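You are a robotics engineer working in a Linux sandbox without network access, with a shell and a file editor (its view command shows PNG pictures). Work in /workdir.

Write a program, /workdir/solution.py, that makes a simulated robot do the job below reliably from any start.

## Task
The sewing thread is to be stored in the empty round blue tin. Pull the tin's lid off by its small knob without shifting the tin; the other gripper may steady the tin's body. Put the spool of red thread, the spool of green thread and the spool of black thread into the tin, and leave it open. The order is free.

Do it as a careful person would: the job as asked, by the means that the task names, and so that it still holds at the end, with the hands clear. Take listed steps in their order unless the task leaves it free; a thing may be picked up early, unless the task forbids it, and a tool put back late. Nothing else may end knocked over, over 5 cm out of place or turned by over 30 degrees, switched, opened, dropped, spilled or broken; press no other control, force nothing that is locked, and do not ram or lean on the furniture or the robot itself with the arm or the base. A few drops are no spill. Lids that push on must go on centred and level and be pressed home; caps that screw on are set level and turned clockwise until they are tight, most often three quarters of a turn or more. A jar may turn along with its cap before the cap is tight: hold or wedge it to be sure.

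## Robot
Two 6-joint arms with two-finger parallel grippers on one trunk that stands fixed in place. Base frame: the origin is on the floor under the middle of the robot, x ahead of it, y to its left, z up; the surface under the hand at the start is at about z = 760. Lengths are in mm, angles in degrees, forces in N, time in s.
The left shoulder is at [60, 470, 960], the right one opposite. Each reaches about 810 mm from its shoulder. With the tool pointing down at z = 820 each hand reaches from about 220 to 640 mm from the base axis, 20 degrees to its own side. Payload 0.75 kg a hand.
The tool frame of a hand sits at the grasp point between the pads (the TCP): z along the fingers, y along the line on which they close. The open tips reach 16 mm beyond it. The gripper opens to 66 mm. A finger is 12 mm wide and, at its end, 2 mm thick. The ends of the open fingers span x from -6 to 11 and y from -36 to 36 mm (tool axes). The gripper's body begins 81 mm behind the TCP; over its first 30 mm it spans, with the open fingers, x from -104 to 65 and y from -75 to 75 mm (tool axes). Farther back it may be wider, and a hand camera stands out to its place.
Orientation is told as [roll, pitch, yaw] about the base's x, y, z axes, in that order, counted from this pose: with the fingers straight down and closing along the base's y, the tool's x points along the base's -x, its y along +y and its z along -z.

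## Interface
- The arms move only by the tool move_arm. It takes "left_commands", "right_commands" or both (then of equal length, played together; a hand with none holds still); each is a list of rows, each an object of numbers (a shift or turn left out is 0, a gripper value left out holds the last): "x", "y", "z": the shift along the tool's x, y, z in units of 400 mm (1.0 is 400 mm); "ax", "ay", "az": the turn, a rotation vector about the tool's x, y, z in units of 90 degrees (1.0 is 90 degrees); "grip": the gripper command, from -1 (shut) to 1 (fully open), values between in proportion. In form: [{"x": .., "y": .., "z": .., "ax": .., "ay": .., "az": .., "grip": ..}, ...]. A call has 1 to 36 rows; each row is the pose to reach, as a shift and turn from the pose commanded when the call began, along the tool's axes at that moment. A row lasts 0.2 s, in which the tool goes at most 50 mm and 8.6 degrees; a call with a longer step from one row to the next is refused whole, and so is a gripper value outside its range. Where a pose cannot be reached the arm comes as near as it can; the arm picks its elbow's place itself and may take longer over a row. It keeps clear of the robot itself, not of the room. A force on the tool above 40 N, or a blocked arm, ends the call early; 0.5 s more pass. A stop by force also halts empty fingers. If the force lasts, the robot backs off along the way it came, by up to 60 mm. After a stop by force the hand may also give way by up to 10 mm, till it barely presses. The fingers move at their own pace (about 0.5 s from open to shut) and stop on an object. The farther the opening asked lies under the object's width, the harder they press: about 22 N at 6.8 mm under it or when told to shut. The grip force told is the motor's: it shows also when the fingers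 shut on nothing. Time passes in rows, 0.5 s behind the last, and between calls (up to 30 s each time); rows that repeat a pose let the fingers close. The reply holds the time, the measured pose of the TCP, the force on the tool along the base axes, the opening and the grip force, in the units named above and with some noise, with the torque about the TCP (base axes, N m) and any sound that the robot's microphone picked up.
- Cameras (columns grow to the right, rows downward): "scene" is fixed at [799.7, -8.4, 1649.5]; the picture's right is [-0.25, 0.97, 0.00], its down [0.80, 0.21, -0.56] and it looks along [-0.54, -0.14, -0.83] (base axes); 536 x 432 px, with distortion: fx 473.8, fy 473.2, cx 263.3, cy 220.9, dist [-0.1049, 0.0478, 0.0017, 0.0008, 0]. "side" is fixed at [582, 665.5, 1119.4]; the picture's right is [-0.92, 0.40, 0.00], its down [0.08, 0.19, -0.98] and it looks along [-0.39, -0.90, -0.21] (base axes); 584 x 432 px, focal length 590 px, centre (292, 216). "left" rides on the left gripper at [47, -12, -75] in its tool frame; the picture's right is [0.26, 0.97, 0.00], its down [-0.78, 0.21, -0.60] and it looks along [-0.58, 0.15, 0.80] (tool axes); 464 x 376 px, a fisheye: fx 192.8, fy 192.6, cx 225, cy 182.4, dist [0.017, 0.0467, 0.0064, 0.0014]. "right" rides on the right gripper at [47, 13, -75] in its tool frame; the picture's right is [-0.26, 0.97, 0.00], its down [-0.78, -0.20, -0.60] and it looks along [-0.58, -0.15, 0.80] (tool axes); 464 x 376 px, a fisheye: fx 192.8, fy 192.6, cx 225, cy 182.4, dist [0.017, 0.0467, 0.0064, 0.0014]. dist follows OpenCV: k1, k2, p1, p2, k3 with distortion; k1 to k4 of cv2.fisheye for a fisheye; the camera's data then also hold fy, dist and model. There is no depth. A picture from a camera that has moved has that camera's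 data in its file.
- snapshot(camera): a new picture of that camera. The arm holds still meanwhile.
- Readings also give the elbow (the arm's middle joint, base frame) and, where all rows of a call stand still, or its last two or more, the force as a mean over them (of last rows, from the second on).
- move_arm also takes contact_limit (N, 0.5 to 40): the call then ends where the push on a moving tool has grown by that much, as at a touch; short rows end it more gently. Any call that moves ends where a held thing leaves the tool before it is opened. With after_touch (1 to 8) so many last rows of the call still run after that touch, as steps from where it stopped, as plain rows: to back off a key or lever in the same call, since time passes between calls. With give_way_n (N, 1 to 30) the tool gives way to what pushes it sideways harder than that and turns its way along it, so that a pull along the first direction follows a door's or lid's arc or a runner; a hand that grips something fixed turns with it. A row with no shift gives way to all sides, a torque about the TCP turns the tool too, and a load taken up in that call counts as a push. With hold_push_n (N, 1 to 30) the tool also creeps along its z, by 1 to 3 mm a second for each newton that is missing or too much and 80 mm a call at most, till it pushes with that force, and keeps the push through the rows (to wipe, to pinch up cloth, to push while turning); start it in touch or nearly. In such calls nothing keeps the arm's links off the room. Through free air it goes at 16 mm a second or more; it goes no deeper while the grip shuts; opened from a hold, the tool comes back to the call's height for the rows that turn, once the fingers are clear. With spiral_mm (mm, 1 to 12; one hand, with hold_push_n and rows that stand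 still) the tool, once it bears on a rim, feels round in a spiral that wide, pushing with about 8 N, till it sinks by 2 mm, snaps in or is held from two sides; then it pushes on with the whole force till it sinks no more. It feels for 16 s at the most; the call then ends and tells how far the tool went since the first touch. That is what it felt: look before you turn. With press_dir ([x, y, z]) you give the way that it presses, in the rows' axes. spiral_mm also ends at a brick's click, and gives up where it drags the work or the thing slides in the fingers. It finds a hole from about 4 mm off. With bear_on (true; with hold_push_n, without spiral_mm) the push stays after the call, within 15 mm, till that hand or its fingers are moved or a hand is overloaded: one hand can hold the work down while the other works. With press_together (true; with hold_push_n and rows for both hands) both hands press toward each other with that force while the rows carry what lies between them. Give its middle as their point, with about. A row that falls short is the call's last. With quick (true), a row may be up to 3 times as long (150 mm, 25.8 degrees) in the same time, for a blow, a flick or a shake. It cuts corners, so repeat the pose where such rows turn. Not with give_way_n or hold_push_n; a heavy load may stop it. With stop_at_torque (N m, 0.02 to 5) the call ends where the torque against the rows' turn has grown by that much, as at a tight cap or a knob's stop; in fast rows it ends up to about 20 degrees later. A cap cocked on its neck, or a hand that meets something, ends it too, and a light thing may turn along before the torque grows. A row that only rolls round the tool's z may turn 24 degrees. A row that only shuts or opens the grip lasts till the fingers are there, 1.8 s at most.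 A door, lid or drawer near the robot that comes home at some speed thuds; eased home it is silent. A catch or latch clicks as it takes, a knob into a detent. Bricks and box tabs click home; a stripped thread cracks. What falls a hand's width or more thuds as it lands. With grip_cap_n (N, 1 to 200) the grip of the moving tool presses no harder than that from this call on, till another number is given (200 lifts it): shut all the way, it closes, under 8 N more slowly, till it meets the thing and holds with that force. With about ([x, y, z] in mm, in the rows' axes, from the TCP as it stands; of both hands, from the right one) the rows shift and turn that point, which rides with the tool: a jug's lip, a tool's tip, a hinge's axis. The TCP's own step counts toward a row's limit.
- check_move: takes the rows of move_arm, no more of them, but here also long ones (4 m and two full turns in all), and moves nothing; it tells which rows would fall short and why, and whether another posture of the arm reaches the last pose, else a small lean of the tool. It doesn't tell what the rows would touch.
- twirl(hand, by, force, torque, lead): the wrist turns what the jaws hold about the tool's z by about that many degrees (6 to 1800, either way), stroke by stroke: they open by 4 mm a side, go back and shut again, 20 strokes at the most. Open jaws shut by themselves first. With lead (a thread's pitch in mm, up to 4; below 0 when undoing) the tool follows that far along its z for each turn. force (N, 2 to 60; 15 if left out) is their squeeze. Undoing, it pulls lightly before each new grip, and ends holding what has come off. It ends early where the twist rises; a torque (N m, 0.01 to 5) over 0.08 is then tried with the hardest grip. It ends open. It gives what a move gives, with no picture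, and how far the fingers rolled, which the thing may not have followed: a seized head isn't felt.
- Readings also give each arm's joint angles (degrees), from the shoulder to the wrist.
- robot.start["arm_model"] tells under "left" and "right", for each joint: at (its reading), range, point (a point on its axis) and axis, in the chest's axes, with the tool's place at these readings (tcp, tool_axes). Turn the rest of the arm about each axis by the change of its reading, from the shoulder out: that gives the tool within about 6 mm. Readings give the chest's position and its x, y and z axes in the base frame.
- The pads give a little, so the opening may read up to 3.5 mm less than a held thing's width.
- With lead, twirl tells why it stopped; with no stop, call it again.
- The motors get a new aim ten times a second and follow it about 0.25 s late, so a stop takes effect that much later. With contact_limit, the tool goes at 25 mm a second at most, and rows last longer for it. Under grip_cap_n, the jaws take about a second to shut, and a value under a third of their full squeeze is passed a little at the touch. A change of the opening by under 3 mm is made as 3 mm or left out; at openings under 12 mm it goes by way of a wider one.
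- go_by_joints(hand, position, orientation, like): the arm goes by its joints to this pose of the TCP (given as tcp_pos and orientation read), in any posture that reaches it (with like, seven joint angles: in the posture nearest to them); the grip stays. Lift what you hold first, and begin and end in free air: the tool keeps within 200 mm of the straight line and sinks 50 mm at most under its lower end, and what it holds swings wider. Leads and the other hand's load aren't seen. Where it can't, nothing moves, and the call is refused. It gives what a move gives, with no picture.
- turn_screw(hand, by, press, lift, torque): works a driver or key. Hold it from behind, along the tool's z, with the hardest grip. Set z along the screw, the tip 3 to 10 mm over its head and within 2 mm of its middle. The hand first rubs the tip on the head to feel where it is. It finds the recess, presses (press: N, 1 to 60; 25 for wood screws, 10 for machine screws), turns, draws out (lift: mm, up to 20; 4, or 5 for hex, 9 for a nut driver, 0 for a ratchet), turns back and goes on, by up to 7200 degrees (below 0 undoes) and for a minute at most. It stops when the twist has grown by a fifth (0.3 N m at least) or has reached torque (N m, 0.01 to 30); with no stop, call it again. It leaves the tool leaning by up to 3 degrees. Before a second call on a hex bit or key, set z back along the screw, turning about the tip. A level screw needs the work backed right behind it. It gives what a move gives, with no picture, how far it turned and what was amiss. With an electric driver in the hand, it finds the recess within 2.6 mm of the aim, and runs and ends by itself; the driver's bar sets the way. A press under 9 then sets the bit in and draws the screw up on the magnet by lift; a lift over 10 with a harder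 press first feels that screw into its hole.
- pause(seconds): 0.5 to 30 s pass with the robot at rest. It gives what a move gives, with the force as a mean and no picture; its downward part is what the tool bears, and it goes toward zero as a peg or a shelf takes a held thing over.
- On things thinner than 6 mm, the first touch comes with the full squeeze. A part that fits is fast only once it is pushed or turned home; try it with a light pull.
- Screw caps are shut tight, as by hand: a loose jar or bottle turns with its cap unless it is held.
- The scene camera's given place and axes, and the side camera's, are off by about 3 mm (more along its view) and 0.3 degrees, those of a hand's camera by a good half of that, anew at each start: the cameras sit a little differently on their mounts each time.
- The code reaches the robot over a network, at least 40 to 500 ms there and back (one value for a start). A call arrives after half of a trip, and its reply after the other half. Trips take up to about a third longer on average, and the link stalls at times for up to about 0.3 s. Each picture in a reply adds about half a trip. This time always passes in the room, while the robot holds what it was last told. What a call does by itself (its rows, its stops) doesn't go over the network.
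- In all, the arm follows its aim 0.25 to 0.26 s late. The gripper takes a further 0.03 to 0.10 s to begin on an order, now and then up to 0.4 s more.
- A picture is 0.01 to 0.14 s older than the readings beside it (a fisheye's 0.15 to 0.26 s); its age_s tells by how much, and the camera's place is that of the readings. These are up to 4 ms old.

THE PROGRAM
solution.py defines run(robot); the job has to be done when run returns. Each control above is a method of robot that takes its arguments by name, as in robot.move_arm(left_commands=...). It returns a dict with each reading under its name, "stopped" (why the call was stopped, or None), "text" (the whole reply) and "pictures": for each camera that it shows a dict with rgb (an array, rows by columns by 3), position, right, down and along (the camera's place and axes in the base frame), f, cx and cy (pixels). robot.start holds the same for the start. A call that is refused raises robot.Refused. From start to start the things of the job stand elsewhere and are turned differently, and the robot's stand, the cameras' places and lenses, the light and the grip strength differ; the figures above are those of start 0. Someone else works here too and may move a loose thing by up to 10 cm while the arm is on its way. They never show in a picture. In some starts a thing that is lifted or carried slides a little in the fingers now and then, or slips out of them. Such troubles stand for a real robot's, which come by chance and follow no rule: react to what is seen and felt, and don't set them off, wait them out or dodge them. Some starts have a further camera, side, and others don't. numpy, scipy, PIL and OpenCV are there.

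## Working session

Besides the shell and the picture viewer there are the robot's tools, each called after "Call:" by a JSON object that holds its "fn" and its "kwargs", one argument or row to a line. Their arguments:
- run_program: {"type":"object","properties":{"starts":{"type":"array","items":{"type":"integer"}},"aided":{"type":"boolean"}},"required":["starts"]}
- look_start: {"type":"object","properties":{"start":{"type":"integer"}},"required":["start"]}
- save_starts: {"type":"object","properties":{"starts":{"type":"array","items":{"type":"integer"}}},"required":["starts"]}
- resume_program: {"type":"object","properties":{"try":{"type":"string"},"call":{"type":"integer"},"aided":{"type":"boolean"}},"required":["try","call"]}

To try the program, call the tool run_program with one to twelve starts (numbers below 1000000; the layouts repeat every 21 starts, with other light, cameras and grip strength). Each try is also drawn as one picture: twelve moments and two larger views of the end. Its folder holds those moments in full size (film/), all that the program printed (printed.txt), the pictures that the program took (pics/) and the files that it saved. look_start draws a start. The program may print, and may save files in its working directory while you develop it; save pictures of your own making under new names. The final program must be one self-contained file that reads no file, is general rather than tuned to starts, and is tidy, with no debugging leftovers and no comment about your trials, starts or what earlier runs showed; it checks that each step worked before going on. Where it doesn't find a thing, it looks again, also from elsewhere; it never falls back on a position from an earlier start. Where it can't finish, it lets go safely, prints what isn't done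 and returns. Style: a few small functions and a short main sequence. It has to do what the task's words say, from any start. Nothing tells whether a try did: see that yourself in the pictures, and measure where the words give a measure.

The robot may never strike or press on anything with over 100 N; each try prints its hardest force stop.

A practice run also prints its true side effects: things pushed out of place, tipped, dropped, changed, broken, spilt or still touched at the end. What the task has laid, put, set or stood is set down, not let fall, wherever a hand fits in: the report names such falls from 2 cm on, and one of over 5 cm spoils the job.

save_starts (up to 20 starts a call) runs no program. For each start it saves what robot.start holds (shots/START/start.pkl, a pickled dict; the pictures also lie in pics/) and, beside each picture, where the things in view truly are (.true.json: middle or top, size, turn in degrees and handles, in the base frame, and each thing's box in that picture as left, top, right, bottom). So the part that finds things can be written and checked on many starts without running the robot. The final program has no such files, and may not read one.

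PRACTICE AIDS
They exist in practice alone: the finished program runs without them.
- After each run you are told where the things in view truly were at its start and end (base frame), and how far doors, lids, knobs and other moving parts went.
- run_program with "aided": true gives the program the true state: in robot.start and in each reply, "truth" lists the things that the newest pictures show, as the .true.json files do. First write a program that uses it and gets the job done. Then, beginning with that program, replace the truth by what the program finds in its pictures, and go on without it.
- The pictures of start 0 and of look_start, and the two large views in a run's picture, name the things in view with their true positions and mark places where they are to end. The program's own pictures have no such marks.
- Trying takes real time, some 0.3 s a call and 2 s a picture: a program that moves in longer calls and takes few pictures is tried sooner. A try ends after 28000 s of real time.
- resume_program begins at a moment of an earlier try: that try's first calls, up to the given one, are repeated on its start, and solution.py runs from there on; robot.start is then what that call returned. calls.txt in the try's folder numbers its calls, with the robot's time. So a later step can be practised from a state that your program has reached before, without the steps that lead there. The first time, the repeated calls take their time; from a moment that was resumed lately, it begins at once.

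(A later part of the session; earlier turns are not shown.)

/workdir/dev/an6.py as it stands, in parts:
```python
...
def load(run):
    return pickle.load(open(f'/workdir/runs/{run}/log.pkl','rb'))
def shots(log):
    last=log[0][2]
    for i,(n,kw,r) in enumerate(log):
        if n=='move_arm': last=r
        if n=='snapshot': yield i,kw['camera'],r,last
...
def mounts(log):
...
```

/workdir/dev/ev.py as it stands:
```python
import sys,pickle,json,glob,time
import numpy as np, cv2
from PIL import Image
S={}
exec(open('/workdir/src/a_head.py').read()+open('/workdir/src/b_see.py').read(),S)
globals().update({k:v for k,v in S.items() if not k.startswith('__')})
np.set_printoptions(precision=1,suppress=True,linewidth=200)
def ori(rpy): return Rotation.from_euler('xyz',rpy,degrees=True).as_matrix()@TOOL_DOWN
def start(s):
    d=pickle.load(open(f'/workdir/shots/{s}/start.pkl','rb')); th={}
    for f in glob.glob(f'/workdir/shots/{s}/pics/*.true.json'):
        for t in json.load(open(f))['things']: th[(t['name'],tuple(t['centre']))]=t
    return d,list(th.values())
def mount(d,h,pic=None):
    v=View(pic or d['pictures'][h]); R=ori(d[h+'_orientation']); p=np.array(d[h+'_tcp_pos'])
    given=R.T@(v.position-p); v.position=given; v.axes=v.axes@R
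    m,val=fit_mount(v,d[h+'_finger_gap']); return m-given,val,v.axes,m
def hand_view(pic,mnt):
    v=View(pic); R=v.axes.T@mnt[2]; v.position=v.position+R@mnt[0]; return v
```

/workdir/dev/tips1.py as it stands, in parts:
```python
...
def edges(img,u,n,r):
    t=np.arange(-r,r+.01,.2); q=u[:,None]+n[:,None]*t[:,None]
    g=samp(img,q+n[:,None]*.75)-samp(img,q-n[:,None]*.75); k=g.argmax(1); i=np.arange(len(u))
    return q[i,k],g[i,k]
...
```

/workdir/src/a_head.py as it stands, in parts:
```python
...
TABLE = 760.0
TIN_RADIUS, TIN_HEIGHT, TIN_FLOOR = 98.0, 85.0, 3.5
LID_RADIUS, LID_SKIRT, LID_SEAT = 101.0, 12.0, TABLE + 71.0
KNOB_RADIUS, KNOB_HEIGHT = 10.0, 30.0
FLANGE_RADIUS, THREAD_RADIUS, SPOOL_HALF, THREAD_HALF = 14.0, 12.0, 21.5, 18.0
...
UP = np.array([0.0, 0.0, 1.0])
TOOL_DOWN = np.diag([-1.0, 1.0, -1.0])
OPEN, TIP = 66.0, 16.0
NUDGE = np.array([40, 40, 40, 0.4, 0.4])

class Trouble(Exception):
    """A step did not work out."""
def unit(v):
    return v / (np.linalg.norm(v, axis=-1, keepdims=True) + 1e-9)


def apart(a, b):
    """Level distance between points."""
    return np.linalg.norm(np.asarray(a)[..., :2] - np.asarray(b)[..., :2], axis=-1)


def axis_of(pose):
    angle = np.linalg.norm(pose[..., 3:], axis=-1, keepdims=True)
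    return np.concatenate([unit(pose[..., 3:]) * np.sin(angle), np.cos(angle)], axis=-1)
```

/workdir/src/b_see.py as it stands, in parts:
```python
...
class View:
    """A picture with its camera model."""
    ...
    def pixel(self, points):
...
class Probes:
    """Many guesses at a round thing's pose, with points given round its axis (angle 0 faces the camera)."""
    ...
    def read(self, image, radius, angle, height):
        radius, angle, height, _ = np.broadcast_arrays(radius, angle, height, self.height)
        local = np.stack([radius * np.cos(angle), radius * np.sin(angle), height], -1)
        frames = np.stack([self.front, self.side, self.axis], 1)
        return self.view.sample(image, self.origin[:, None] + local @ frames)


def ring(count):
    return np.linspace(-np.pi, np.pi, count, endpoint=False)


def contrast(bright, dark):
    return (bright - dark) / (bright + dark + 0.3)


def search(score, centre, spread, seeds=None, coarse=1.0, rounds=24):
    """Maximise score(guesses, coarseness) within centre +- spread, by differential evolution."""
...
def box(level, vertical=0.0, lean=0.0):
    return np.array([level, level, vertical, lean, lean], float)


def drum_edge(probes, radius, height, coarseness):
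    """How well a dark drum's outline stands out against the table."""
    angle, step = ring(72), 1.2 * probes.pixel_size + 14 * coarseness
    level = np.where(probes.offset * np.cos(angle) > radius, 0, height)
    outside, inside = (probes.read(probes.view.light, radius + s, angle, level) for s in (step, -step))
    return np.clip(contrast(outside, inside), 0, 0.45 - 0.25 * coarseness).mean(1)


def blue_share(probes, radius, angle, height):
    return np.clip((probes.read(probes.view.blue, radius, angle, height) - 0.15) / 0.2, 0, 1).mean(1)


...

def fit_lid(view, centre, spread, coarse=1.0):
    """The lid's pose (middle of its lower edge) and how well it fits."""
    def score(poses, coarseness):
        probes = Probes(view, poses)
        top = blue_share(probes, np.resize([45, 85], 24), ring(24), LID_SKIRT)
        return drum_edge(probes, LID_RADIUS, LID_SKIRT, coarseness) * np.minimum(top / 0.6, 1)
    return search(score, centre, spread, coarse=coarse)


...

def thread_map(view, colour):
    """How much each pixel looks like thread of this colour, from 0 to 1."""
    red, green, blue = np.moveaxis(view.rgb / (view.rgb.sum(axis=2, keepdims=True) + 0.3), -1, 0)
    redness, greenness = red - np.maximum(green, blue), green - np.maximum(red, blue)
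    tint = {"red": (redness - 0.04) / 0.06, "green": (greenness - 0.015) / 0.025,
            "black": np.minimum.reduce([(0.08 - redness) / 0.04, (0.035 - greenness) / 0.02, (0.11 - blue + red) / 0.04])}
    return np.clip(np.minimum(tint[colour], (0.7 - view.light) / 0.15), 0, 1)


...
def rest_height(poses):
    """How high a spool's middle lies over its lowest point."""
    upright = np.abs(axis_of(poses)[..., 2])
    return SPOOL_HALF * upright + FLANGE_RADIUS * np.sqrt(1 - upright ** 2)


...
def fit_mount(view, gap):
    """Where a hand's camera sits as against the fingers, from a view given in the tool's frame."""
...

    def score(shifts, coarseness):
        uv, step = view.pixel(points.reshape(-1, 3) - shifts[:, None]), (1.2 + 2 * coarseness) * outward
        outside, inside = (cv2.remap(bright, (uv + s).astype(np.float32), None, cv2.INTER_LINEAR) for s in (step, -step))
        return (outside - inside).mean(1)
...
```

```bash
cd /workdir && cat > src/c_arm.py <<'E'
# ---------------------------------------------------------------- moving

def tool_axes(heading, lean):
    """The tool's axes with the fingers leaning from straight down toward heading, closing level."""
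    return Rotation.from_euler("ZY", [heading, -lean], degrees=True).as_matrix() @ TOOL_DOWN


def turned(vector):
    return Rotation.from_rotvec(vector, degrees=True).as_matrix()


def turn_of(matrix):
    return Rotation.from_matrix(matrix).as_rotvec(degrees=True)


class Arm:
    """One arm. Its poses are the readings put right by what its camera has seen (shift and skew)."""

    def __init__(self, robot, name):
        self.robot, self.name, self.side = robot, name, 1 if name == "left" else -1
        self.reading, self.model = robot.start, robot.start["arm_model"][name]
        self.shift, self.skew, self.slack = np.zeros(3), np.eye(3), np.zeros(7)
        links = np.vstack([np.array(self.model["point"])[[1, 3, 5]], self.model["tcp"]])
        self.shoulder = links[0] + robot.start["chest position"]
        self.upper_arm, self.forearm, self.tool_length = np.linalg.norm(np.diff(links, axis=0), axis=1)
        self.reach = 0.97 * (self.upper_arm + self.forearm)
        self.holding, self.picture = False, robot.start["pictures"][name]
        view = View(self.picture)
        self.camera_axes, self.camera_fit = view.axes @ self.axes, 0.1
        self.camera_given = self.camera = (view.position - self.position) @ self.axes
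        self.find_camera()

    @property
    def position(self):
        return self.reading[self.name + "_tcp_pos"] + self.shift

    @property
    def axes(self):
        return self.skew @ Rotation.from_euler("xyz", self.reading[self.name + "_orientation"], degrees=True).as_matrix() @ TOOL_DOWN

    @property
    def gap(self):
        return self.reading[self.name + "_finger_gap"]

    def heading_to(self, point):
        return np.degrees(np.arctan2(point[1] - self.shoulder[1], point[0] - self.shoulder[0]))

    def wrist(self, position, axes):
        """Where the wrist is, from the shoulder, with the tool in this pose."""
        return position - self.shift - self.tool_length * axes[:, 2] @ self.skew - self.shoulder

    def reaches(self, position, axes):
        """Whether these TCP positions leave both the elbow and the wrist well bent."""
        wrist = self.wrist(position, axes)
        span, ahead = np.linalg.norm(wrist, axis=-1), unit(wrist * [1, 1, 0])
        cosine = (span ** 2 + self.forearm ** 2 - self.upper_arm ** 2) / (2 * span * self.forearm)
        dip = np.arccos(np.minimum(cosine, 1)) - np.arcsin(wrist[..., 2] / span)
        bend = -np.sin(dip) * (ahead @ axes[:, 2]) - np.cos(dip) * axes[2, 2]
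        return (span < self.reach - 3) & (bend > 0.3)

    def upright_for(self, position, heading=None):
        """The tool's axes with the least lean that reaches there."""
        choices = [tool_axes(self.heading_to(position) if heading is None else heading, lean) for lean in range(0, 43, 3)]
        return next((axes for axes in choices if self.reaches(position, axes)), choices[-1])

    def within_reach(self, position, axes):
        wrist = self.wrist(position, axes)
        beyond = np.hypot(*wrist[:2]) - np.sqrt(self.reach ** 2 - wrist[2] ** 2)
        return position - max(beyond, 0) * unit(wrist * [1, 1, 0])

    def forward(self, joints):
        """The TCP, the tool's axes and their Jacobian at these joint angles."""
        turn, offset, points, axes = np.eye(3), np.zeros(3), [], []
        for point, axis, angle in zip(self.model["point"], self.model["axis"], joints - self.model["at"]):
            points.append(turn @ point + offset)
            axes.append(turn @ axis)
            turn = turn @ turned(np.multiply(axis, angle))
            offset = points[-1] - turn @ point
        tcp = turn @ self.model["tcp"] + offset
        return tcp, turn @ np.transpose(self.model["tool_axes"]), np.c_[np.radians(np.cross(axes, tcp - points)), axes].T

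    def inverse(self, joints, position, axes):
        for _ in range(5):
            tcp, tool, jacobian = self.forward(joints)
            joints = joints + np.clip(np.linalg.pinv(jacobian, 1e-3) @ np.r_[position - tcp, turn_of(axes @ tool.T)], -15, 15)
        return joints

    def send(self, rows):
        self.reading = self.robot.move_arm(**{self.name + "_commands": rows})
        if self.reading["stopped"]:
            self.slack = np.zeros(7)
        if self.holding and (self.gap < 10 or "left the" in str(self.reading["stopped"])):
            self.holding = False
            raise Trouble(f"the {self.name} hand lost its load")

    def move(self, position, axes):
        """One straight move, in which each joint that turns round is also led across its slack."""
        joints = np.array(self.reading[self.name + "_joint angles"])
        start, start_axes, _ = self.forward(joints)
        aim, aim_axes, _ = self.forward(joints + self.slack)
        shift, turn = position - self.position, turn_of(axes @ self.axes.T) @ self.skew
        count, rows = int(max(np.linalg.norm(shift) / 28, np.linalg.norm(turn) / 5.5, 2)) + 1, []
        for share in np.arange(1, min(count, 36) + 1) / count:
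            before, joints = joints, self.inverse(joints, start + share * shift, turned(share * turn) @ start_axes)
            self.slack = np.clip(self.slack + np.sign(np.round(joints - before, 2)) * SLACK / 3, -SLACK / 2, SLACK / 2)
            tcp, tool, _ = self.forward(joints + self.slack)
            row = np.r_[(tcp - aim) @ aim_axes / 400, turn_of(aim_axes.T @ tool) / 90]
            rows.append(dict(zip(("x", "y", "z", "ax", "ay", "az"), row.tolist())))
        self.send(rows)

    def go(self, position, axes, within=6.0, stride=1000.0):
        """Go there, or as near as the arm reaches, rising or sinking by at most stride in one move."""
        stops = 0
        for _ in range(int(abs(position[2] - self.position[2]) / stride) + 7):
            if np.linalg.norm(self.within_reach(position, axes) - self.position) < within \
                    and np.linalg.norm(turn_of(axes @ self.axes.T)) < 2:
                return
            height = np.clip(position[2], self.position[2] - stride, self.position[2] + stride)
            self.move(self.within_reach(np.r_[position[:2], height], axes), axes)
            stops += bool(self.reading["stopped"])
            if stops > 1:
                raise Trouble(f"the {self.name} arm is blocked")

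    def rise(self, height, stride=1000.0):
        if self.position[2] < height - 8:
            self.go(np.r_[self.position[:2], height], self.axes, stride=stride)

    def travel(self, position, axes=None):
        """Go there over everything on the table."""
        axes = self.upright_for(position) if axes is None else axes
        self.rise(CRUISE)
        self.go(np.r_[position[:2], max(position[2], CRUISE)], axes, within=12)
        self.go(position, axes, within=12)

    def park(self):
        self.travel(self.shoulder + [320, 0, 70])

    def grip(self, gap):
        self.holding = False
        self.send([{"grip": 2 * gap / OPEN - 1}] * 2)
        self.holding = gap == 0 and self.gap > 12

    def set_down(self, position, axes, doubt):
        """Lower the load until it bears, within doubt of that height, and ease off."""
        self.go(position + doubt * UP, axes, within=2, stride=12)
        lag = 0.0
        while lag < 3.5 and self.position[2] > position[2] - doubt:
            height = self.position[2] - 2.5
            self.move(np.r_[position[:2], height], axes)
            lag = max(lag + self.position[2] - height - 0.4, 0)
        self.move(self.position + 0.5 * UP, self.axes)

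    def look(self):
        self.picture = self.robot.snapshot(camera=self.name)["pictures"][self.name]
        if self.camera_fit < 0.3 and self.gap > OPEN - 2:
            self.find_camera()
        return self.view()

    def view(self):
        view = View(self.picture)
        axes = view.axes.T @ self.camera_axes
        position = view.position - axes @ self.camera_given + self.shift
        view.position, view.axes = position + self.skew @ axes @ self.camera, view.axes @ self.skew.T
        return view

    def find_camera(self):
        """Place the hand's camera by the open fingers that it sees, where they show better than before."""
        view = View(self.picture)
        view.position, view.axes = self.camera_given, self.camera_axes
        camera, fit = fit_mount(view, self.gap)
        if fit > self.camera_fit:
            self.camera, self.camera_fit = camera, fit

    def align(self, seen, position):
        """Put the readings right, so that what was seen in this pose stands level at that position."""
        turn = Rotation.align_vectors([UP], [axis_of(seen)])[0].as_matrix()
        self.shift = self.shift + position - self.position - turn @ (seen[:3] - self.position)
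        self.skew = turn @ self.skew


E
python3 - <<'E'
import re
s=open('/workdir/src/b_see.py').read()
old=s[s.index("    def score(shifts, coarseness):"):]
new='''    def edges(shifts, coarseness):
        uv, step = view.pixel(points.reshape(-1, 3) - shifts[:, None]), (1.2 + 2 * coarseness) * outward
        outside, inside = (cv2.remap(bright, (uv + s).astype(np.float32), None, cv2.INTER_LINEAR) for s in (step, -step))
        return (outside - inside).reshape(len(shifts), len(points), -1).mean(2)
    shift, _ = search(lambda *guess: edges(*guess).mean(1), np.array([-3.0, 0, 0]), np.array([7.0, 6, 8]), rounds=16)
    return view.position + shift, edges(shift[None], 0).min()


'''
s=s.replace(old,new)
old=s[s.index("def fit_lid("):s.index("def thread_map(")]
new='''def lid_outline(view, poses, coarseness):
    probes = Probes(view, poses)
    top = blue_share(probes, np.resize([45, 85], 24), ring(24), LID_SKIRT)
    return drum_edge(probes, LID_RADIUS, LID_SKIRT, coarseness) * np.minimum(top / 0.5, 1)


def fit_knob(view, near, reach):
    """The middle of the knob's head, at the height of the point near, and how well it fits."""
    def score(poses, coarseness):
        probes = Probes(view, poses)
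        step = 1.3 * probes.pixel_size + coarseness
        inside, outside, around = (probes.read(view.rgb, KNOB_RADIUS + s, ring(36), 0)
                                   for s in (-step, step, step + 2.5))
        edge = np.linalg.norm(contrast(outside, inside), axis=2)
        return (np.minimum(edge, 0.25) - np.minimum(np.linalg.norm(contrast(around, outside), axis=2), 0.1)).mean(1)
    pose, value = search(score, np.r_[near, 0, 0], box(reach), rounds=12)
    return pose[:3], value


def fit_lid(view, near, spread):
    """The lid's pose (middle of its lower edge), from its outline and its knob, and how well both fit."""
    rough, _ = search(lambda *guess: lid_outline(view, *guess), near, spread)
    knob, knob_fit = fit_knob(view, rough[:3] + KNOB_HEIGHT * axis_of(rough), 22)

    def poses(guesses):
        leans = np.pad(guesses[:, 1:], ((0, 0), (3, 0)))
        return leans + np.pad(knob + guesses[:, :1] * unit(knob - view.position) - KNOB_HEIGHT * axis_of(leans), ((0, 0), (0, 2)))
    best, fit = search(lambda guesses, coarseness: lid_outline(view, poses(guesses), coarseness),
                       np.r_[0, rough[3:]], np.array([25, 0.2, 0.2]), coarse=0.3)
    return poses(best[None])[0], min(fit, knob_fit)


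'''
s=s.replace(old,new)
open('/workdir/src/b_see.py','w').write(s)
s=open('/workdir/src/a_head.py').read()
s=s.replace("OPEN, TIP = 66.0, 16.0\n","OPEN, TIP, CRUISE = 66.0, 16.0, TABLE + 165.0\nSLACK = np.array([0.25, 1.8, 0.0, 1.0, 0.4, 0.6, 0.5])  # degrees that a joint's command turns back before the joint does\n")
open('/workdir/src/a_head.py','w').write(s)
E
cd dev && cat > an7.py <<'E'
from an6 import *
for s in (1,4,8,14,16,18):
    log=load(f'006_start{s}'); print('== start',s); M=mounts(log); print({c:(m[0],round(float(m[1]),2)) for c,m in M.items()})
    for i,c,r,last in shots(log):
        if c=='scene': continue
        pic=r['pictures'][c]
        tin=np.array([t for t in r['truth'] if t['name']=='trimmings tin'][0]['centre']); tcp=np.array(last[c+'_tcp_pos'])
        if apart(tin,tcp)>30: continue
        v=hand_view(pic,M[c]); t0=time.time()
        p,val=fit_lid(v,np.r_[tin[:2]+[40,-50],831,0,0],box(120,25))
        ax=axis_of(p); R=ori(last[c+'_orientation'])
        rot=Rotation.align_vectors([UP],[ax])[0]
        ttcp=rot.apply(tcp-p[:3])+np.r_[tin[:2],831]
        rv=rot.as_rotvec(degrees=True)
        print(i,c,tcp[2],np.array(last[c+'_orientation'])[1:],'val %.2f'%val,'tilt',rv[:2],'tcp err',ttcp-tcp)
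E
python3 an7.py
```

```text
== start 1
{'left': (array([-1.5,  1.1, -0.7]), 0.58), 'right': (array([ 0.3,  2.2, -1.1]), 0.45)}
7 left 931.2 [-14.9 -43.2] val 0.15 tilt [ 5.7 -1.1] tcp err [-1.4  4.2 -4.1]
9 left 891.5 [-11.9 -43.7] val 0.13 tilt [ 5.4 -1.2] tcp err [-0.3  2.8 -2.3]
13 left 905.7 [-23.2  -9. ] val 0.14 tilt [ 5.9 -0.7] tcp err [ 1.3  0.6 -4.2]
28 right 930.5 [-32.6  49.3] val 0.10 tilt [-2.2 -5.3] tcp err [-9.7  6.8  1.7]
31 right 888.8 [-33.1  49.5] val 0.10 tilt [-2.2 -5.8] tcp err [-9.7 12.   1.4]
33 right 901.9 [-35.8  84.5] val 0.08 tilt [-1.8 -6.3] tcp err [-5.6  8.1 -5.1]
== start 4
{'left': (array([-1.4,  1.8,  1. ]), 0.39), 'right': (array([-4.5, -0.7,  3. ]), 0.57)}
8 left 930.4 [-36.4 -55.4] val 0.10 tilt [ 4.3 -1.8] tcp err [-1.9  2.7 -9.5]
10 left 893.1 [-36.  -55.4] val 0.08 tilt [ 5.3 -0.8] tcp err [ 0.1 -2.  -7.2]
12 left 904.7 [-35.9 -20.5] val 0.10 tilt [ 3.7 -1.5] tcp err [-0.3  1.5 -3.5]
29 right 928.5 [ 0.  43.4] val 0.15 tilt [-2.5  1. ] tcp err [ 0.4 -5.6 -0. ]
32 right 888.0 [-0.4 43.3] val 0.15 tilt [-2.   1.1] tcp err [ 0.3 -6.8 -1. ]
35 right 894.6 [-7.8 78.5] val 0.12 tilt [-2.5  0.8] tcp err [ 0.6 -6.4 -2.6]
== start 8
{'left': (array([-6. , -0.5,  0.4]), 0.57), 'right': (array([-6.5, -1.3, -0.4]), 0.48)}
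7 left 932.5 [-32.8 -43.1] val 0.13 tilt [-0.8  2.3] tcp err [ 0.7 12.5  1.9]
9 left 893.2 [-29.9 -43.8] val 0.12 tilt [-1.5  1.2] tcp err [-1.1  6.5 -1.3]
11 left 902.3 [-35.8  -8.6] val 0.13 tilt [-1.2  2.6] tcp err [-0.   5.1 -5.3]
30 right 931.9 [-32.9  43.1] val 0.08 tilt [-1.  -1.8] tcp err [-3.3 -6.3  0.6]
32 right 892.9 [-29.9  43.5] val 0.09 tilt [-0.8 -1.7] tcp err [-2.5 -1.8  1. ]
34 right 902.3 [-36.   78.6] val 0.08 tilt [ 0.  -3.2] tcp err [ 0.4 -3.3 -0.3]
== start 14
{'left': (array([-1.5,  0. ,  0.2]), 0.51), 'right': (array([-6.4, -0.5, -0.1]), 0.45)}
8 left 929.5 [-36.  -55.5] val 0.13 tilt [-0.1 -0.4] tcp err [-1.4  0.3 -3.7]
11 left 889.4 [-36.8 -55.7] val 0.09 tilt [0.7 0.6] tcp err [ 1.2 -2.3 -2.7]
14 left 902.8 [-36.3 -20.5] val 0.11 tilt [-0.2  0.2] tcp err [-2.9 -2.2 -4.9]
30 right 931.5 [ 0.2 42.9] val 0.17 tilt [6.4 4. ] tcp err [ -4.5 -11.8   7.2]
33 right 887.7 [-0.2 43.3] val 0.14 tilt [6.  4.4] tcp err [-3.  -2.8  5.7]
36 right 894.6 [-7.9 78.5] val 0.15 tilt [6.1 3.6] tcp err [ 0.  -5.3  2.5]
== start 16
{'left': (array([-4.3,  0.2, -1.6]), 0.44), 'right': (array([-0.5,  0.4, -1.1]), 0.61)}
7 left 931.4 [-15.  -49.9] val 0.15 tilt [-1.7 -0.8] tcp err [-3.  -2.9 -1.1]
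9 left 894.8 [-12.4 -50.2] val 0.13 tilt [-1.2 -0.7] tcp err [-2.3 -3.7 -1.4]
12 left 896.4 [-23.4 -15.7] val 0.11 tilt [-3.6 -1.3] tcp err [-5.1 -5.8 -0.8]
24 right 933.1 [-15.3  50.2] val 0.15 tilt [-1.9  0.5] tcp err [-0.8 -4.1 -3.1]
26 right 894.8 [-12.2  50.2] val 0.13 tilt [-1.8  0.5] tcp err [-1.  -4.8 -3.6]
29 right 894.6 [-23.   84.9] val 0.12 tilt [-1.7  0.4] tcp err [-2.  -4.6 -6.3]
== start 18
{'left': (array([-2.5, -0.1,  3.4]), 0.44), 'right': (array([-5. , -1. , -0.3]), 0.55)}
8 left 931.0 [-36.2 -55.2] val 0.10 tilt [-1.8  2.7] tcp err [-1.5  0.6  0.3]
11 left 889.6 [-36.7 -55.3] val 0.07 tilt [-1.3  3.7] tcp err [ 1.6 -1.   0.6]
14 left 901.9 [-36.4 -20.4] val 0.07 tilt [-3.   1.9] tcp err [-2.3  0.3 -1.6]
31 right 930.7 [-0.1 43.1] val 0.13 tilt [-0.4  0.8] tcp err [-2.4 -4.2  0.9]
34 right 889.8 [-0.4 43.6] val 0.13 tilt [-0.   0.8] tcp err [-1.1 -3.6  0.4]
37 right 895.6 [-8.1 78.6] val 0.12 tilt [-0.1  0.8] tcp err [ 0.3 -4.5 -5.1]
```

```bash
cd /workdir && cat > src/d_plan.py <<'E'
# ---------------------------------------------------------------- planning

def hand_points(arm, gap):
    """Points on the outside of the fingers, their rail and the cameras (tool frame)."""
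    back = np.arange(0, 73, 8.0)
    width, outer = np.minimum(5.2 + 0.31 * back + 4 * (back > 54), 30), gap / 2 + np.minimum(2 + 0.42 * back, 27)
    fingers = [np.c_[a * width, b * y, TIP - back] for a in (-1, 1) for b in (-1, 1) for y in (outer, gap / 2 + 0.09 * back)]
    rail = [[x, y, -75] for x in (-20, 20) for y in np.linspace(-77, 77, 9)]
    cameras = [[x, y - 12.5 * arm.side, z] for x, z in ((42, -84), (54, -76), (62, -86), (-112, -100)) for y in (-14, 14)]
    return np.vstack(fingers + [rail, cameras])


def gap_to(beside, above):
    """The least distance of a hand's points from an upright body, given how far each lies beside and above it."""
    return np.where((beside > 0) & (above > 0), np.hypot(beside, above), np.maximum(beside, above)).min(-1)


def spool_gap(points, spool):
    return gap_to(apart(points, spool) - footprint(spool), points[..., 2] - spool[2] - rest_height(spool))


def footprint(spool):
    return FLANGE_RADIUS if stands(spool) else np.hypot(FLANGE_RADIUS, SPOOL_HALF)


def stands(spool):
    return abs(axis_of(spool)[2]) > 0.7


def grasp_width(spool, axes):
    along = abs(axis_of(spool) @ axes[:, 1])
    return 2 * (SPOOL_HALF * along + FLANGE_RADIUS * np.sqrt(1 - along ** 2))


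def grasp_position(spool, axes):
    return spool[:3] + (4 if stands(spool) else -6) * UP - TIP * axes[:, 2]


def best_grasp(arm, lean, spool, drums, others):
    """The way to take a spool with most room round the fingers: (worth, axes)."""
    ahead = arm.heading_to(spool)
    if stands(spool):
        turns = np.arange(-90, 91, 10)
    else:
        turns = (np.degrees(np.arctan2(spool[4], spool[3])) - ahead) % 90 + np.array([-90, 0])
    best = -np.inf, None
    for turn in turns:
        axes = tool_axes(ahead + turn, lean)
        position = grasp_position(spool, axes)
        if arm.reaches(position + [[0, 0, 0], [0, 0, 60]], axes).all():
            points = position + hand_points(arm, OPEN) @ axes.T
            room = min([gap_to(apart(points, drum) - LID_RADIUS, points[:, 2] - drum[2]) for drum in drums]
                       + [spool_gap(points, other) for other in others] + [ROOM + 6])
            best = max(best, (room - 6 - 0.02 * abs(turn), axes), key=lambda choice: choice[0])
    return best


def best_place(arm, lean, held, tin, stored):
    """The place in the tin with most room round the hand, for a spool held in this pose (tool frame): (worth, TCP, axes)."""
    spots = np.stack(np.meshgrid(*[np.arange(-66, 67, 6.0)] * 2, TIN_FLOOR - TIN_HEIGHT), -1).reshape(-1, 3)
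    spots = tin + spots[apart(spots, [0, 0]) < 67]
    hand = hand_points(arm, grasp_width(held, np.eye(3)) + 12)
    best = -np.inf, None, None
    for turn in range(-60, 61, 15):
        axes = tool_axes(arm.heading_to(tin) + turn, lean)
        spool = pose_of(np.zeros(3), axes @ axis_of(held))
        positions = spots + rest_height(spool) * UP - axes @ held[:3]
        free = arm.reaches(positions, axes)
        if free.any():
            points = positions[free, None] + hand @ axes.T
            rooms = [gap_to(TIN_RADIUS - 1.5 - apart(points, tin), points[..., 2] - tin[2])]
            for other in stored:
                rooms += [spool_gap(points, other), apart(spots[free], other) - footprint(spool) - footprint(other)]
            worth = np.minimum(np.min(rooms, axis=0), ROOM) + 0.05 * apart(spots[free], tin) - 0.01 * abs(turn)
            best = max(best, (worth.max(), positions[free][worth.argmax()], axes), key=lambda choice: choice[0])
    return best


def in_hand(spool, position, axes):
    """A spool's pose in the tool's frame."""
    return pose_of((spool[:3] - position) @ axes, axis_of(spool) @ axes)


def best_transfer(arms, spool, tin, drums, others, stored):
    """The arm and the grasp that leave most room both at the spool and in the tin: (worth, arm, lean)."""
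    best = -np.inf, None, None
    for arm, lean in itertools.product(arms, range(0, 37, 3)):
        grasp_worth, axes = best_grasp(arm, lean, spool, drums, others)
        if grasp_worth + 6 > best[0]:
            worth = best_place(arm, lean, in_hand(spool, grasp_position(spool, axes), axes), tin, stored)[0]
            best = max(best, (min(worth, grasp_worth + 6) - 0.04 * lean, arm, lean), key=lambda choice: choice[0])
    return best


E
python3 - <<'E'
s=open('/workdir/src/a_head.py').read()
s=s.replace("NUDGE =","ROOM = 14.0  # clearance round a hand that counts as plenty\nNUDGE =")
s=s.rstrip('\n')+'''


def pose_of(point, axis):
    return np.r_[point, unit(axis[:2]) * np.arccos(np.clip(axis[2], -1, 1))]


'''
open('/workdir/src/a_head.py','w').write(s)
s=open('/workdir/dev/ev.py').read()
s=s.replace("open('/workdir/src/a_head.py').read()+open('/workdir/src/b_see.py').read()","''.join(open(f).read() for f in sorted(glob.glob('/workdir/src/*.py')))")
open('/workdir/dev/ev.py','w').write(s)
E
cd dev && cat > plan1.py <<'E'
from ev import *
import types
mode=sys.argv[1]
for s in range(21):
    d,th=start(s); tin=np.r_[[t for t in th if t['name']=='trimmings tin'][0]['centre'][:2],845]; sps=[np.r_[t['centre'][:2],781.5,0,0] for t in th if t['name']=='thread spool']
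    arms=[Arm(types.SimpleNamespace(start=d),n) for n in('left','right')]
    stored=[]; o=''; t0=time.time()
    while sps:
        opts=[(best_transfer(arms,sp,tin,[tin],sps[:i]+sps[i+1:],stored),i) for i,sp in enumerate(sps)]
        (w,arm,lean),i=(max if mode=='best' else min)(opts,key=lambda x:x[0][0])
        sp=sps.pop(i); gw,ax=best_grasp(arm,lean,sp,[tin],sps); pw,pos,pax=best_place(arm,lean,in_hand(sp,grasp_position(sp,ax),ax),tin,stored)
        c=pos+pax@in_hand(sp,grasp_position(sp,ax),ax)[:3]; stored.append(np.r_[c,0,0])
        hd=lambda a:np.degrees(np.arctan2(a[0,1]*-1,a[1,1]))
        o+=f" | {arm.name[0]} l{lean} pick {gw+6:.0f}@{hd(ax)-arm.heading_to(sp):.0f} place {pw-.05*apart(c,tin):.0f} {(c-tin)[:2].round().astype(int)}@{hd(pax)-arm.heading_to(tin):.0f}"
    print(s,tin[:2].astype(int),o,'%.0fs'%(time.time()-t0),flush=True)
E
(OMP_NUM_THREADS=1 python3 plan1.py best > a.txt 2>&1 &  OMP_NUM_THREADS=1 python3 plan1.py worst > b.txt 2>&1; wait); cat a.txt
```

```text
0 [ 450 -100]  | r l21 pick 20@0 place 14 [48 42]@0 | r l0 pick 16@-50 place 14 [-30 -24]@0 | r l27 pick 19@-30 place 13 [-24  60]@60 2s
1 [500  50]  | l l24 pick 19@-30 place 14 [ 42 -48]@0 | r l36 pick 19@-60 place 10 [18 24]@0 | r l21 pick 20@0 place 6 [-12 -18]@-0 1s
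2 [500  50]  | l l27 pick 19@-30 place 14 [ 42 -48]@-0 | l l30 pick 20@0 place 13 [60 24]@60 | r l36 pick 19@-50 place 10 [18 24]@0 1s
3 [ 450 -100]  | r l21 pick 20@0 place 14 [48 42]@0 | r l0 pick 20@20 place 14 [-30 -24]@0 | r l27 pick 19@50 place 13 [-24  60]@60 2s
4 [ 450 -100]  | r l21 pick 20@-10 place 14 [48 42]@-0 | r l0 pick 20@0 place 14 [-30 -24]@-0 | l l24 pick 20@0 place 5 [-12  18]@-0 1s
5 [ 450 -100]  | r l21 pick 20@0 place 14 [48 42]@-0 | r l0 pick 20@0 place 14 [-30 -24]@-0 | r l27 pick 20@10 place 13 [-24  60]@60 2s
6 [ 450 -100]  | r l21 pick 19@-40 place 14 [48 42]@0 | r l0 pick 20@-0 place 14 [-30 -24]@0 | l l24 pick 20@0 place 5 [-12  18]@-0 1s
7 [ 450 -100]  | r l21 pick 19@-30 place 14 [48 42]@-0 | r l0 pick 20@-0 place 14 [-30 -24]@0 | r l27 pick 19@-50 place 13 [-24  60]@60 2s
8 [550   0]  | l l33 pick 19@-40 place 9 [36 12]@15 | r l21 pick 20@0 place 7 [-12 -18]@15 | r l36 pick 19@30 place 2 [-6 42]@15 1s
9 [ 450 -100]  | r l21 pick 19@-50 place 14 [48 42]@0 | r l0 pick 20@0 place 14 [-30 -24]@0 | r l30 pick 8@-30 place 13 [-24  60]@60 2s
10 [500  50]  | l l27 pick 20@-20 place 14 [ 42 -48]@0 | r l36 pick 19@-50 place 10 [18 24]@-0 | r l21 pick 20@0 place 6 [-12 -18]@0 1s
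11 [450   0]  | l l27 pick 19@-50 place 14 [ 36 -54]@-0 | r l27 pick 19@-50 place 14 [36 54]@0 | r l0 pick 18@80 place 14 [-24 -30]@0 2s
12 [ 450 -100]  | r l21 pick 19@40 place 14 [48 42]@0 | r l27 pick 20@0 place 13 [-24  60]@60 | r l21 pick 19@30 place 13 [ 54 -24]@-60 2s
13 [ 450 -100]  | r l21 pick 19@50 place 14 [48 42]@0 | r l0 pick 20@0 place 14 [-30 -24]@0 | r l27 pick 20@0 place 13 [-24  60]@60 2s
14 [ 450 -100]  | r l21 pick 19@-40 place 14 [48 42]@0 | r l0 pick 20@-0 place 14 [-30 -24]@0 | l l24 pick 20@-10 place 5 [-12  18]@0 1s
15 [ 450 -100]  | r l21 pick 19@-40 place 14 [48 42]@0 | r l0 pick 20@0 place 14 [-30 -24]@0 | l l24 pick 20@-0 place 5 [-12  18]@0 1s
16 [450   0]  | l l27 pick 20@-20 place 14 [ 36 -54]@0 | r l27 pick 19@-30 place 14 [36 54]@-0 | r l0 pick 20@0 place 14 [-24 -30]@0 2s
17 [ 450 -100]  | r l21 pick 20@-10 place 14 [48 42]@-0 | r l0 pick 20@-0 place 14 [-30 -24]@-0 | r l27 pick 19@30 place 13 [-24  60]@60 3s
18 [ 450 -100]  | r l21 pick 19@-30 place 14 [48 42]@-0 | r l0 pick 19@40 place 14 [-30 -24]@-0 | l l24 pick 19@-40 place 5 [-12  18]@-0 1s
19 [450   0]  | l l27 pick 20@-20 place 14 [ 36 -54]@0 | r l27 pick 19@-40 place 14 [36 54]@0 | r l0 pick 20@-0 place 14 [-24 -30]@0 2s
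20 [ 450 -100]  | r l21 pick 19@-30 place 14 [48 42]@0 | r l0 pick 19@30 place 14 [-30 -24]@0 | l l24 pick 20@-10 place 5 [-12  18]@0 2s
```

```bash
cd /workdir/dev && cat b.txt | cut -c1-170
```

```text
0 [ 450 -100]  | r l21 pick 20@0 place 14 [48 42]@0 | r l0 pick 16@-50 place 14 [-30 -24]@0 | r l27 pick 19@-30 place 13 [-24  60]@60 2s
1 [500  50]  | r l36 pick 19@-50 place 10 [18 24]@0 | r l36 pick 19@-60 place 5 [ 48 -24]@-30 | l l0 pick 20@0 place 14 [-36  18]@15 1s
2 [500  50]  | r l36 pick 19@-50 place 10 [18 24]@0 | l l30 pick 20@0 place 14 [ 54 -36]@0 | l l0 pick 20@-10 place 14 [-36  18]@15 2s
3 [ 450 -100]  | r l21 pick 20@0 place 14 [48 42]@0 | r l0 pick 20@20 place 14 [-30 -24]@0 | r l27 pick 19@50 place 13 [-24  60]@60 2s
4 [ 450 -100]  | l l36 pick 19@-40 place 5 [36  6]@15 | r l0 pick 20@0 place 14 [-30 -24]@-0 | r l24 pick 20@0 place 14 [ 0 66]@45 2s
5 [ 450 -100]  | r l21 pick 20@0 place 14 [48 42]@-0 | r l0 pick 20@0 place 14 [-30 -24]@-0 | r l27 pick 20@10 place 13 [-24  60]@60 2s
6 [ 450 -100]  | l l36 pick 19@-40 place 5 [36  6]@15 | r l0 pick 20@0 place 14 [-30 -24]@0 | r l24 pick 19@-30 place 14 [ 0 66]@45 2s
7 [ 450 -100]  | r l21 pick 19@-30 place 14 [48 42]@-0 | r l0 pick 20@-0 place 14 [-30 -24]@0 | r l27 pick 19@-50 place 13 [-24  60]@60 2s
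8 [550   0]  | l l33 pick 19@-40 place 9 [36 12]@15 | r l21 pick 20@0 place 7 [-12 -18]@15 | r l36 pick 19@30 place 2 [-6 42]@15 1s
9 [ 450 -100]  | r l30 pick 8@-30 place 14 [54 36]@0 | r l0 pick 20@0 place 14 [-30 -24]@0 | r l21 pick 20@0 place 13 [-18  60]@60 2s
10 [500  50]  | r l36 pick 19@50 place 10 [18 24]@-0 | r l36 pick 19@-50 place 5 [ 48 -24]@-30 | l l0 pick 19@-40 place 14 [-36  18]@15 2s
11 [450   0]  | l l27 pick 19@-50 place 14 [ 36 -54]@-0 | r l27 pick 19@-50 place 14 [36 54]@0 | r l0 pick 18@80 place 14 [-24 -30]@0 2s
12 [ 450 -100]  | r l27 pick 20@0 place 14 [48 42]@0 | r l27 pick 17@70 place 13 [-24  60]@60 | r l0 pick 20@0 place 14 [-30 -24]@0 2s
13 [ 450 -100]  | r l27 pick 20@0 place 14 [48 42]@0 | r l0 pick 18@80 place 14 [-30 -24]@0 | r l27 pick 19@-30 place 13 [-24  60]@60 2s
14 [ 450 -100]  | l l36 pick 19@-30 place 5 [36  6]@15 | r l0 pick 20@0 place 14 [-30 -24]@0 | r l24 pick 20@-0 place 14 [ 0 66]@45 2s
15 [ 450 -100]  | l l36 pick 19@-30 place 5 [36  6]@15 | r l0 pick 20@0 place 14 [-30 -24]@0 | r l24 pick 19@-40 place 14 [ 0 66]@45 2s
16 [450   0]  | l l27 pick 20@-20 place 14 [ 36 -54]@0 | r l27 pick 19@-30 place 14 [36 54]@-0 | r l0 pick 20@0 place 14 [-24 -30]@0 2s
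17 [ 450 -100]  | r l21 pick 20@-10 place 14 [48 42]@-0 | r l0 pick 20@-0 place 14 [-30 -24]@-0 | r l27 pick 19@30 place 13 [-24  60]@60 3s
18 [ 450 -100]  | l l36 pick 19@-60 place 5 [36  6]@15 | r l21 pick 17@10 place 14 [-6 60]@45 | r l0 pick 20@0 place 14 [-30 -24]@-0 2s
19 [450   0]  | l l27 pick 20@-20 place 14 [ 36 -54]@0 | r l27 pick 19@-40 place 14 [36 54]@0 | r l0 pick 20@-0 place 14 [-24 -30]@0 2s
20 [ 450 -100]  | l l36 pick 19@-30 place 5 [36  6]@15 | r l0 pick 20@0 place 14 [-30 -24]@0 | r l24 pick 19@30 place 14 [ 0 66]@45 2s
```

```bash
cd /workdir && python3 - <<'E'
s=open('/workdir/src/d_plan.py').read()
s=s.replace('''    """The least distance of a hand's points from an upright body, given how far each lies beside and above it."""
    return np.where((beside > 0) & (above > 0), np.hypot(beside, above), np.maximum(beside, above)).min(-1)''','''    """The least room between a hand's points and an upright body; height is held better, so it counts double."""
    return np.where((beside > 0) & (above > 0), np.hypot(beside, 2 * above), np.maximum(beside, 2 * above)).min(-1)''')
s=s.replace("return spool[:3] + (4 if stands(spool) else -6) * UP - TIP * axes[:, 2]","return spool[:3] + 14 * stands(spool) * UP - (TIP - 7.5) * axes[:, 2]")
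s=s.replace("ROOM) + 0.05 * apart","ROOM) + 0.04 * apart")
open('/workdir/src/d_plan.py','w').write(s)
s=open('/workdir/src/a_head.py').read()
s=s.replace("ROOM = 14.0","ROOM = 18.0")
open('/workdir/src/a_head.py','w').write(s)
E
cd dev; sed -i 's/pw-.05/pw-.04/; s/range(21)/(0,1,2,4,8,9,10,11,12,14,16,18)/' plan1.py
(OMP_NUM_THREADS=1 python3 plan1.py best > a.txt 2>&1 &  OMP_NUM_THREADS=1 python3 plan1.py worst > b.txt 2>&1; wait); cat a.txt b.txt | sed 's/pick //g; s/place //g'
```

```text
0 [ 450 -100]  | r l15 24@0 18 [42 36]@-0 | r l0 24@0 18 [-24 -24]@0 | r l3 20@-50 18 [ 24 -12]@0 3s
1 [500  50]  | l l27 23@-40 18 [ 48 -42]@0 | r l24 24@0 13 [ -6 -12]@0 | r l36 23@-60 10 [18 18]@0 1s
2 [500  50]  | l l27 23@-30 18 [ 48 -42]@-0 | l l33 24@0 17 [54 30]@60 | r l24 24@0 13 [ -6 -12]@0 1s
4 [ 450 -100]  | r l15 24@-0 18 [42 36]@-0 | r l0 24@0 18 [-24 -24]@-0 | l l27 24@-10 8 [-6 18]@-15 2s
8 [550   0]  | r l36 23@30 16 [36 -6]@-15 | l l24 24@0 13 [-12   6]@0 | r l18 24@0 4 [-24 -24]@0 1s
9 [ 450 -100]  | r l15 24@-20 18 [42 36]@0 | r l0 24@0 18 [-24 -24]@0 | l l27 24@0 8 [-6 18]@-15 2s
10 [500  50]  | l l27 24@-20 18 [ 48 -42]@0 | r l24 24@0 13 [ -6 -12]@-0 | r l36 23@-50 10 [18 18]@-0 1s
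11 [450   0]  | l l27 23@-40 18 [ 42 -48]@-0 | r l27 23@-50 18 [42 48]@0 | r l0 22@80 18 [-24 -24]@0 2s
12 [ 450 -100]  | r l15 23@50 18 [42 36]@0 | r l15 23@50 17 [-24  42]@60 | r l27 24@0 18 [ 42 -24]@-45 2s
14 [ 450 -100]  | r l15 24@0 18 [42 36]@0 | r l0 24@-0 18 [-24 -24]@0 | l l27 24@-10 8 [-6 18]@-15 2s
16 [450   0]  | l l27 24@-20 18 [ 42 -48]@0 | r l27 23@30 18 [42 48]@-0 | r l0 24@0 18 [-24 -24]@0 2s
18 [ 450 -100]  | r l15 24@-0 18 [42 36]@-0 | r l0 23@50 18 [-24 -24]@-0 | l l27 23@-50 8 [-6 18]@-15 1s
0 [ 450 -100]  | r l15 24@0 18 [42 36]@-0 | r l3 20@-50 18 [-24 -24]@0 | r l0 24@0 18 [ 24 -12]@0 3s
1 [500  50]  | r l36 23@-60 14 [24 12]@0 | r l24 24@0 11 [-12 -12]@0 | l l27 23@-40 18 [ 48 -42]@0 2s
2 [500  50]  | r l36 23@-50 14 [24 12]@0 | l l33 24@0 18 [ 36 -54]@-15 | l l0 24@-20 18 [-24  24]@-0 2s
4 [ 450 -100]  | l l27 24@-10 10 [-6 12]@0 | r l15 24@-0 18 [42 36]@-0 | r l0 24@0 18 [  0 -36]@45 2s
8 [550   0]  | r l36 23@50 16 [36 -6]@-15 | r l24 24@20 13 [-12  -6]@0 | l l18 24@0 4 [-24  24]@-0 1s
9 [ 450 -100]  | l l27 24@0 10 [-6 12]@0 | r l15 24@-20 18 [42 36]@0 | r l0 24@0 18 [  0 -36]@45 2s
10 [500  50]  | r l36 23@-50 14 [24 12]@-0 | r l24 24@0 11 [-12 -12]@-0 | l l27 24@-20 18 [ 48 -42]@0 2s
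11 [450   0]  | l l27 23@-40 18 [ 42 -48]@-0 | r l27 23@-50 18 [42 48]@0 | r l0 22@80 18 [-24 -24]@0 2s
12 [ 450 -100]  | r l27 24@0 18 [48 42]@0 | r l15 23@50 17 [-18  48]@60 | r l0 24@0 18 [-24 -24]@0 3s
14 [ 450 -100]  | l l27 24@-10 10 [-6 12]@0 | r l15 24@0 18 [42 36]@0 | r l0 24@-0 18 [  0 -36]@45 2s
16 [450   0]  | l l27 24@-20 18 [ 42 -48]@0 | r l27 23@30 18 [42 48]@-0 | r l0 24@0 18 [-24 -24]@0 2s
18 [ 450 -100]  | l l27 23@-50 10 [-6 12]@0 | r l18 20@20 18 [42 36]@0 | r l0 24@0 18 [  0 -36]@45 2s
```

```bash
cd /workdir/dev && cat > plan2.py <<'E'
from ev import *
import types
d,th=start(8); tin=np.r_[550,0,845.]
arm=Arm(types.SimpleNamespace(start=d),'right')
g=np.arange(-66,67,6.); spots=tin+np.stack(np.meshgrid(g,g,-81.5,indexing='ij'),-1).reshape(-1,3)
W=np.full(len(spots),-9.); L=W*0
for lean in range(0,40,3):
  for turn in range(-60,61,15):
    axes=tool_axes(arm.heading_to(tin)+turn,lean); pos=spots+35.5*UP-8.5*axes[:,2]
    pts=pos[:,None]+hand_points(arm,40)@axes.T
    r=np.where(arm.reaches(pos,axes),gap_to(96.5-apart(pts,tin),pts[...,2]-845),-9); L=np.where(r>W,lean,L); W=np.maximum(W,r)
n=len(g)
print('x\\y ',' '.join('%3d'%v for v in g[4:-3]))
for i in range(3,n): print('%4d'%g[i],' '.join('%3d'%v for v in W.reshape(n,n)[i,4:-3]),'  |',' '.join('%2d'%v for v in L.reshape(n,n)[i,4:-3]))
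E
python3 plan2.py
```

```text
x\y  -42 -36 -30 -24 -18 -12  -6   0   6  12  18  24  30  36  42  48
 -48  -4  -8  -8  -6  -6  -4  -7  -9  -9  -9  -7  -6  -9  -6  -4  -9   |  9 12 12 15 15 18 21  0  0  0 30 33  0 36 39  0
 -42  -8  -6  -6  -1  -2  -3  -6  -6  -7  -6  -4  -5  -6  -3  -7  -7   | 12 12 15 15 18 18 18 27 30 24 33 27 36 39 33 33
 -36  -7  -4  -1   0  -1  -2  -2  -4  -4  -4  -2  -2  -1  -1  -1  -5   | 12 15 15 15 18 21 24 24 27 27 27 30 30 33 33 36
 -30  -5  -2   2   0   3   2   1   0   0   1   0   0  -1  -1  -3   0   | 15 15 15 18 18 21 21 21 24 27 30 30 33 33 36 36
 -24  -1   0  -1   4   4   8   5   2   1   2   3   0   0  -1   0   3   | 15 15 18 18 21 21 21 24 24 27 27 30 30 36 39 39
 -18  -3  -2   1   4   9  10   8   7   7   8   0   1   0   1   5  -3   | 18 18 21 21 21 21 24 24 27 27 30 30 30 39 39 36
 -12  -3  -1   1   7  10  11  12   9   9   1   4   0   2   6   0   1   | 18 21 21 21 21 24 24 27 27 30 30 30 39 39 36 39
  -6  -6  -3   1   5   8  12   9   9   2   6   4   1   6   3   4   6   | 18 24 24 21 24 24 27 27 30 30 30 39 39 36 39 39
   0  -7  -3   0   2   7   9  10   3   7   8   1   5   6   7  10   0   | 21 24 24 27 24 27 27 30 30 30 33 39 36 39 39 39
   6  -6  -2   0   3   7  12   7   9   9   2   4   7   9  12   5  -9   | 30 33 24 30 27 27 30 30 30 33 36 36 39 39 39  0
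  12  -4  -1   0   6   9   9   9   9   3   5   8  10  14  10  -9  -9   | 33 33 30 30 27 30 30 30 33 33 36 39 39 39  0  0
  18  -1   1   2   3   8  10  10   7   8   9  11  14  13  -9  -9  -9   | 33 36 30 27 30 30 30 33 33 36 36 39 39  0  0  0
  24   0   5   1   5   9   9   9  10  12  14  14  17  -9  -9  -9  -9   | 36 39 33 33 30 36 39 36 36 36 39 39  0  0  0  0
  30   2  -1   4   8  11  12  12  15  14  14  13  -9  -9  -9  -9  -9   | 39 33 33 36 36 39 39 36 36 39 39  0  0  0  0  0
  36   4   0   5  11  12  12  15  12  12  12  -9  -9  -9  -9  -9  -9   | 39 33 36 36 39 39 36 39 39 39  0  0  0  0  0  0
  42  -5   0   5  11  12  12  12  12  12  -9  -9  -9  -9  -9  -9  -9   | 33 36 36 39 39 36 39 39 39  0  0  0  0  0  0  0
  48  -5   0   5  11   5  11  12  11  -9  -9  -9  -9  -9  -9  -9  -9   | 36 36 39 39 36 39 39 39  0  0  0  0  0  0  0  0
  54  -6   0   5  -1   4  10   3  -9  -9  -9  -9  -9  -9  -9  -9  -9   | 36 39 39 36 39 39 39  0  0  0  0  0  0  0  0  0
  60  -6  -3  -8  -3   2  -9  -9  -9  -9  -9  -9  -9  -9  -9  -9  -9   | 39 39 36 39 39  0  0  0  0  0  0  0  0  0  0  0
  66  -9  -9  -9  -4  -9  -9  -9  -9  -9  -9  -9  -9  -9  -9  -9  -9   |  0  0  0 39  0  0  0  0  0  0  0  0  0  0  0  0
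```

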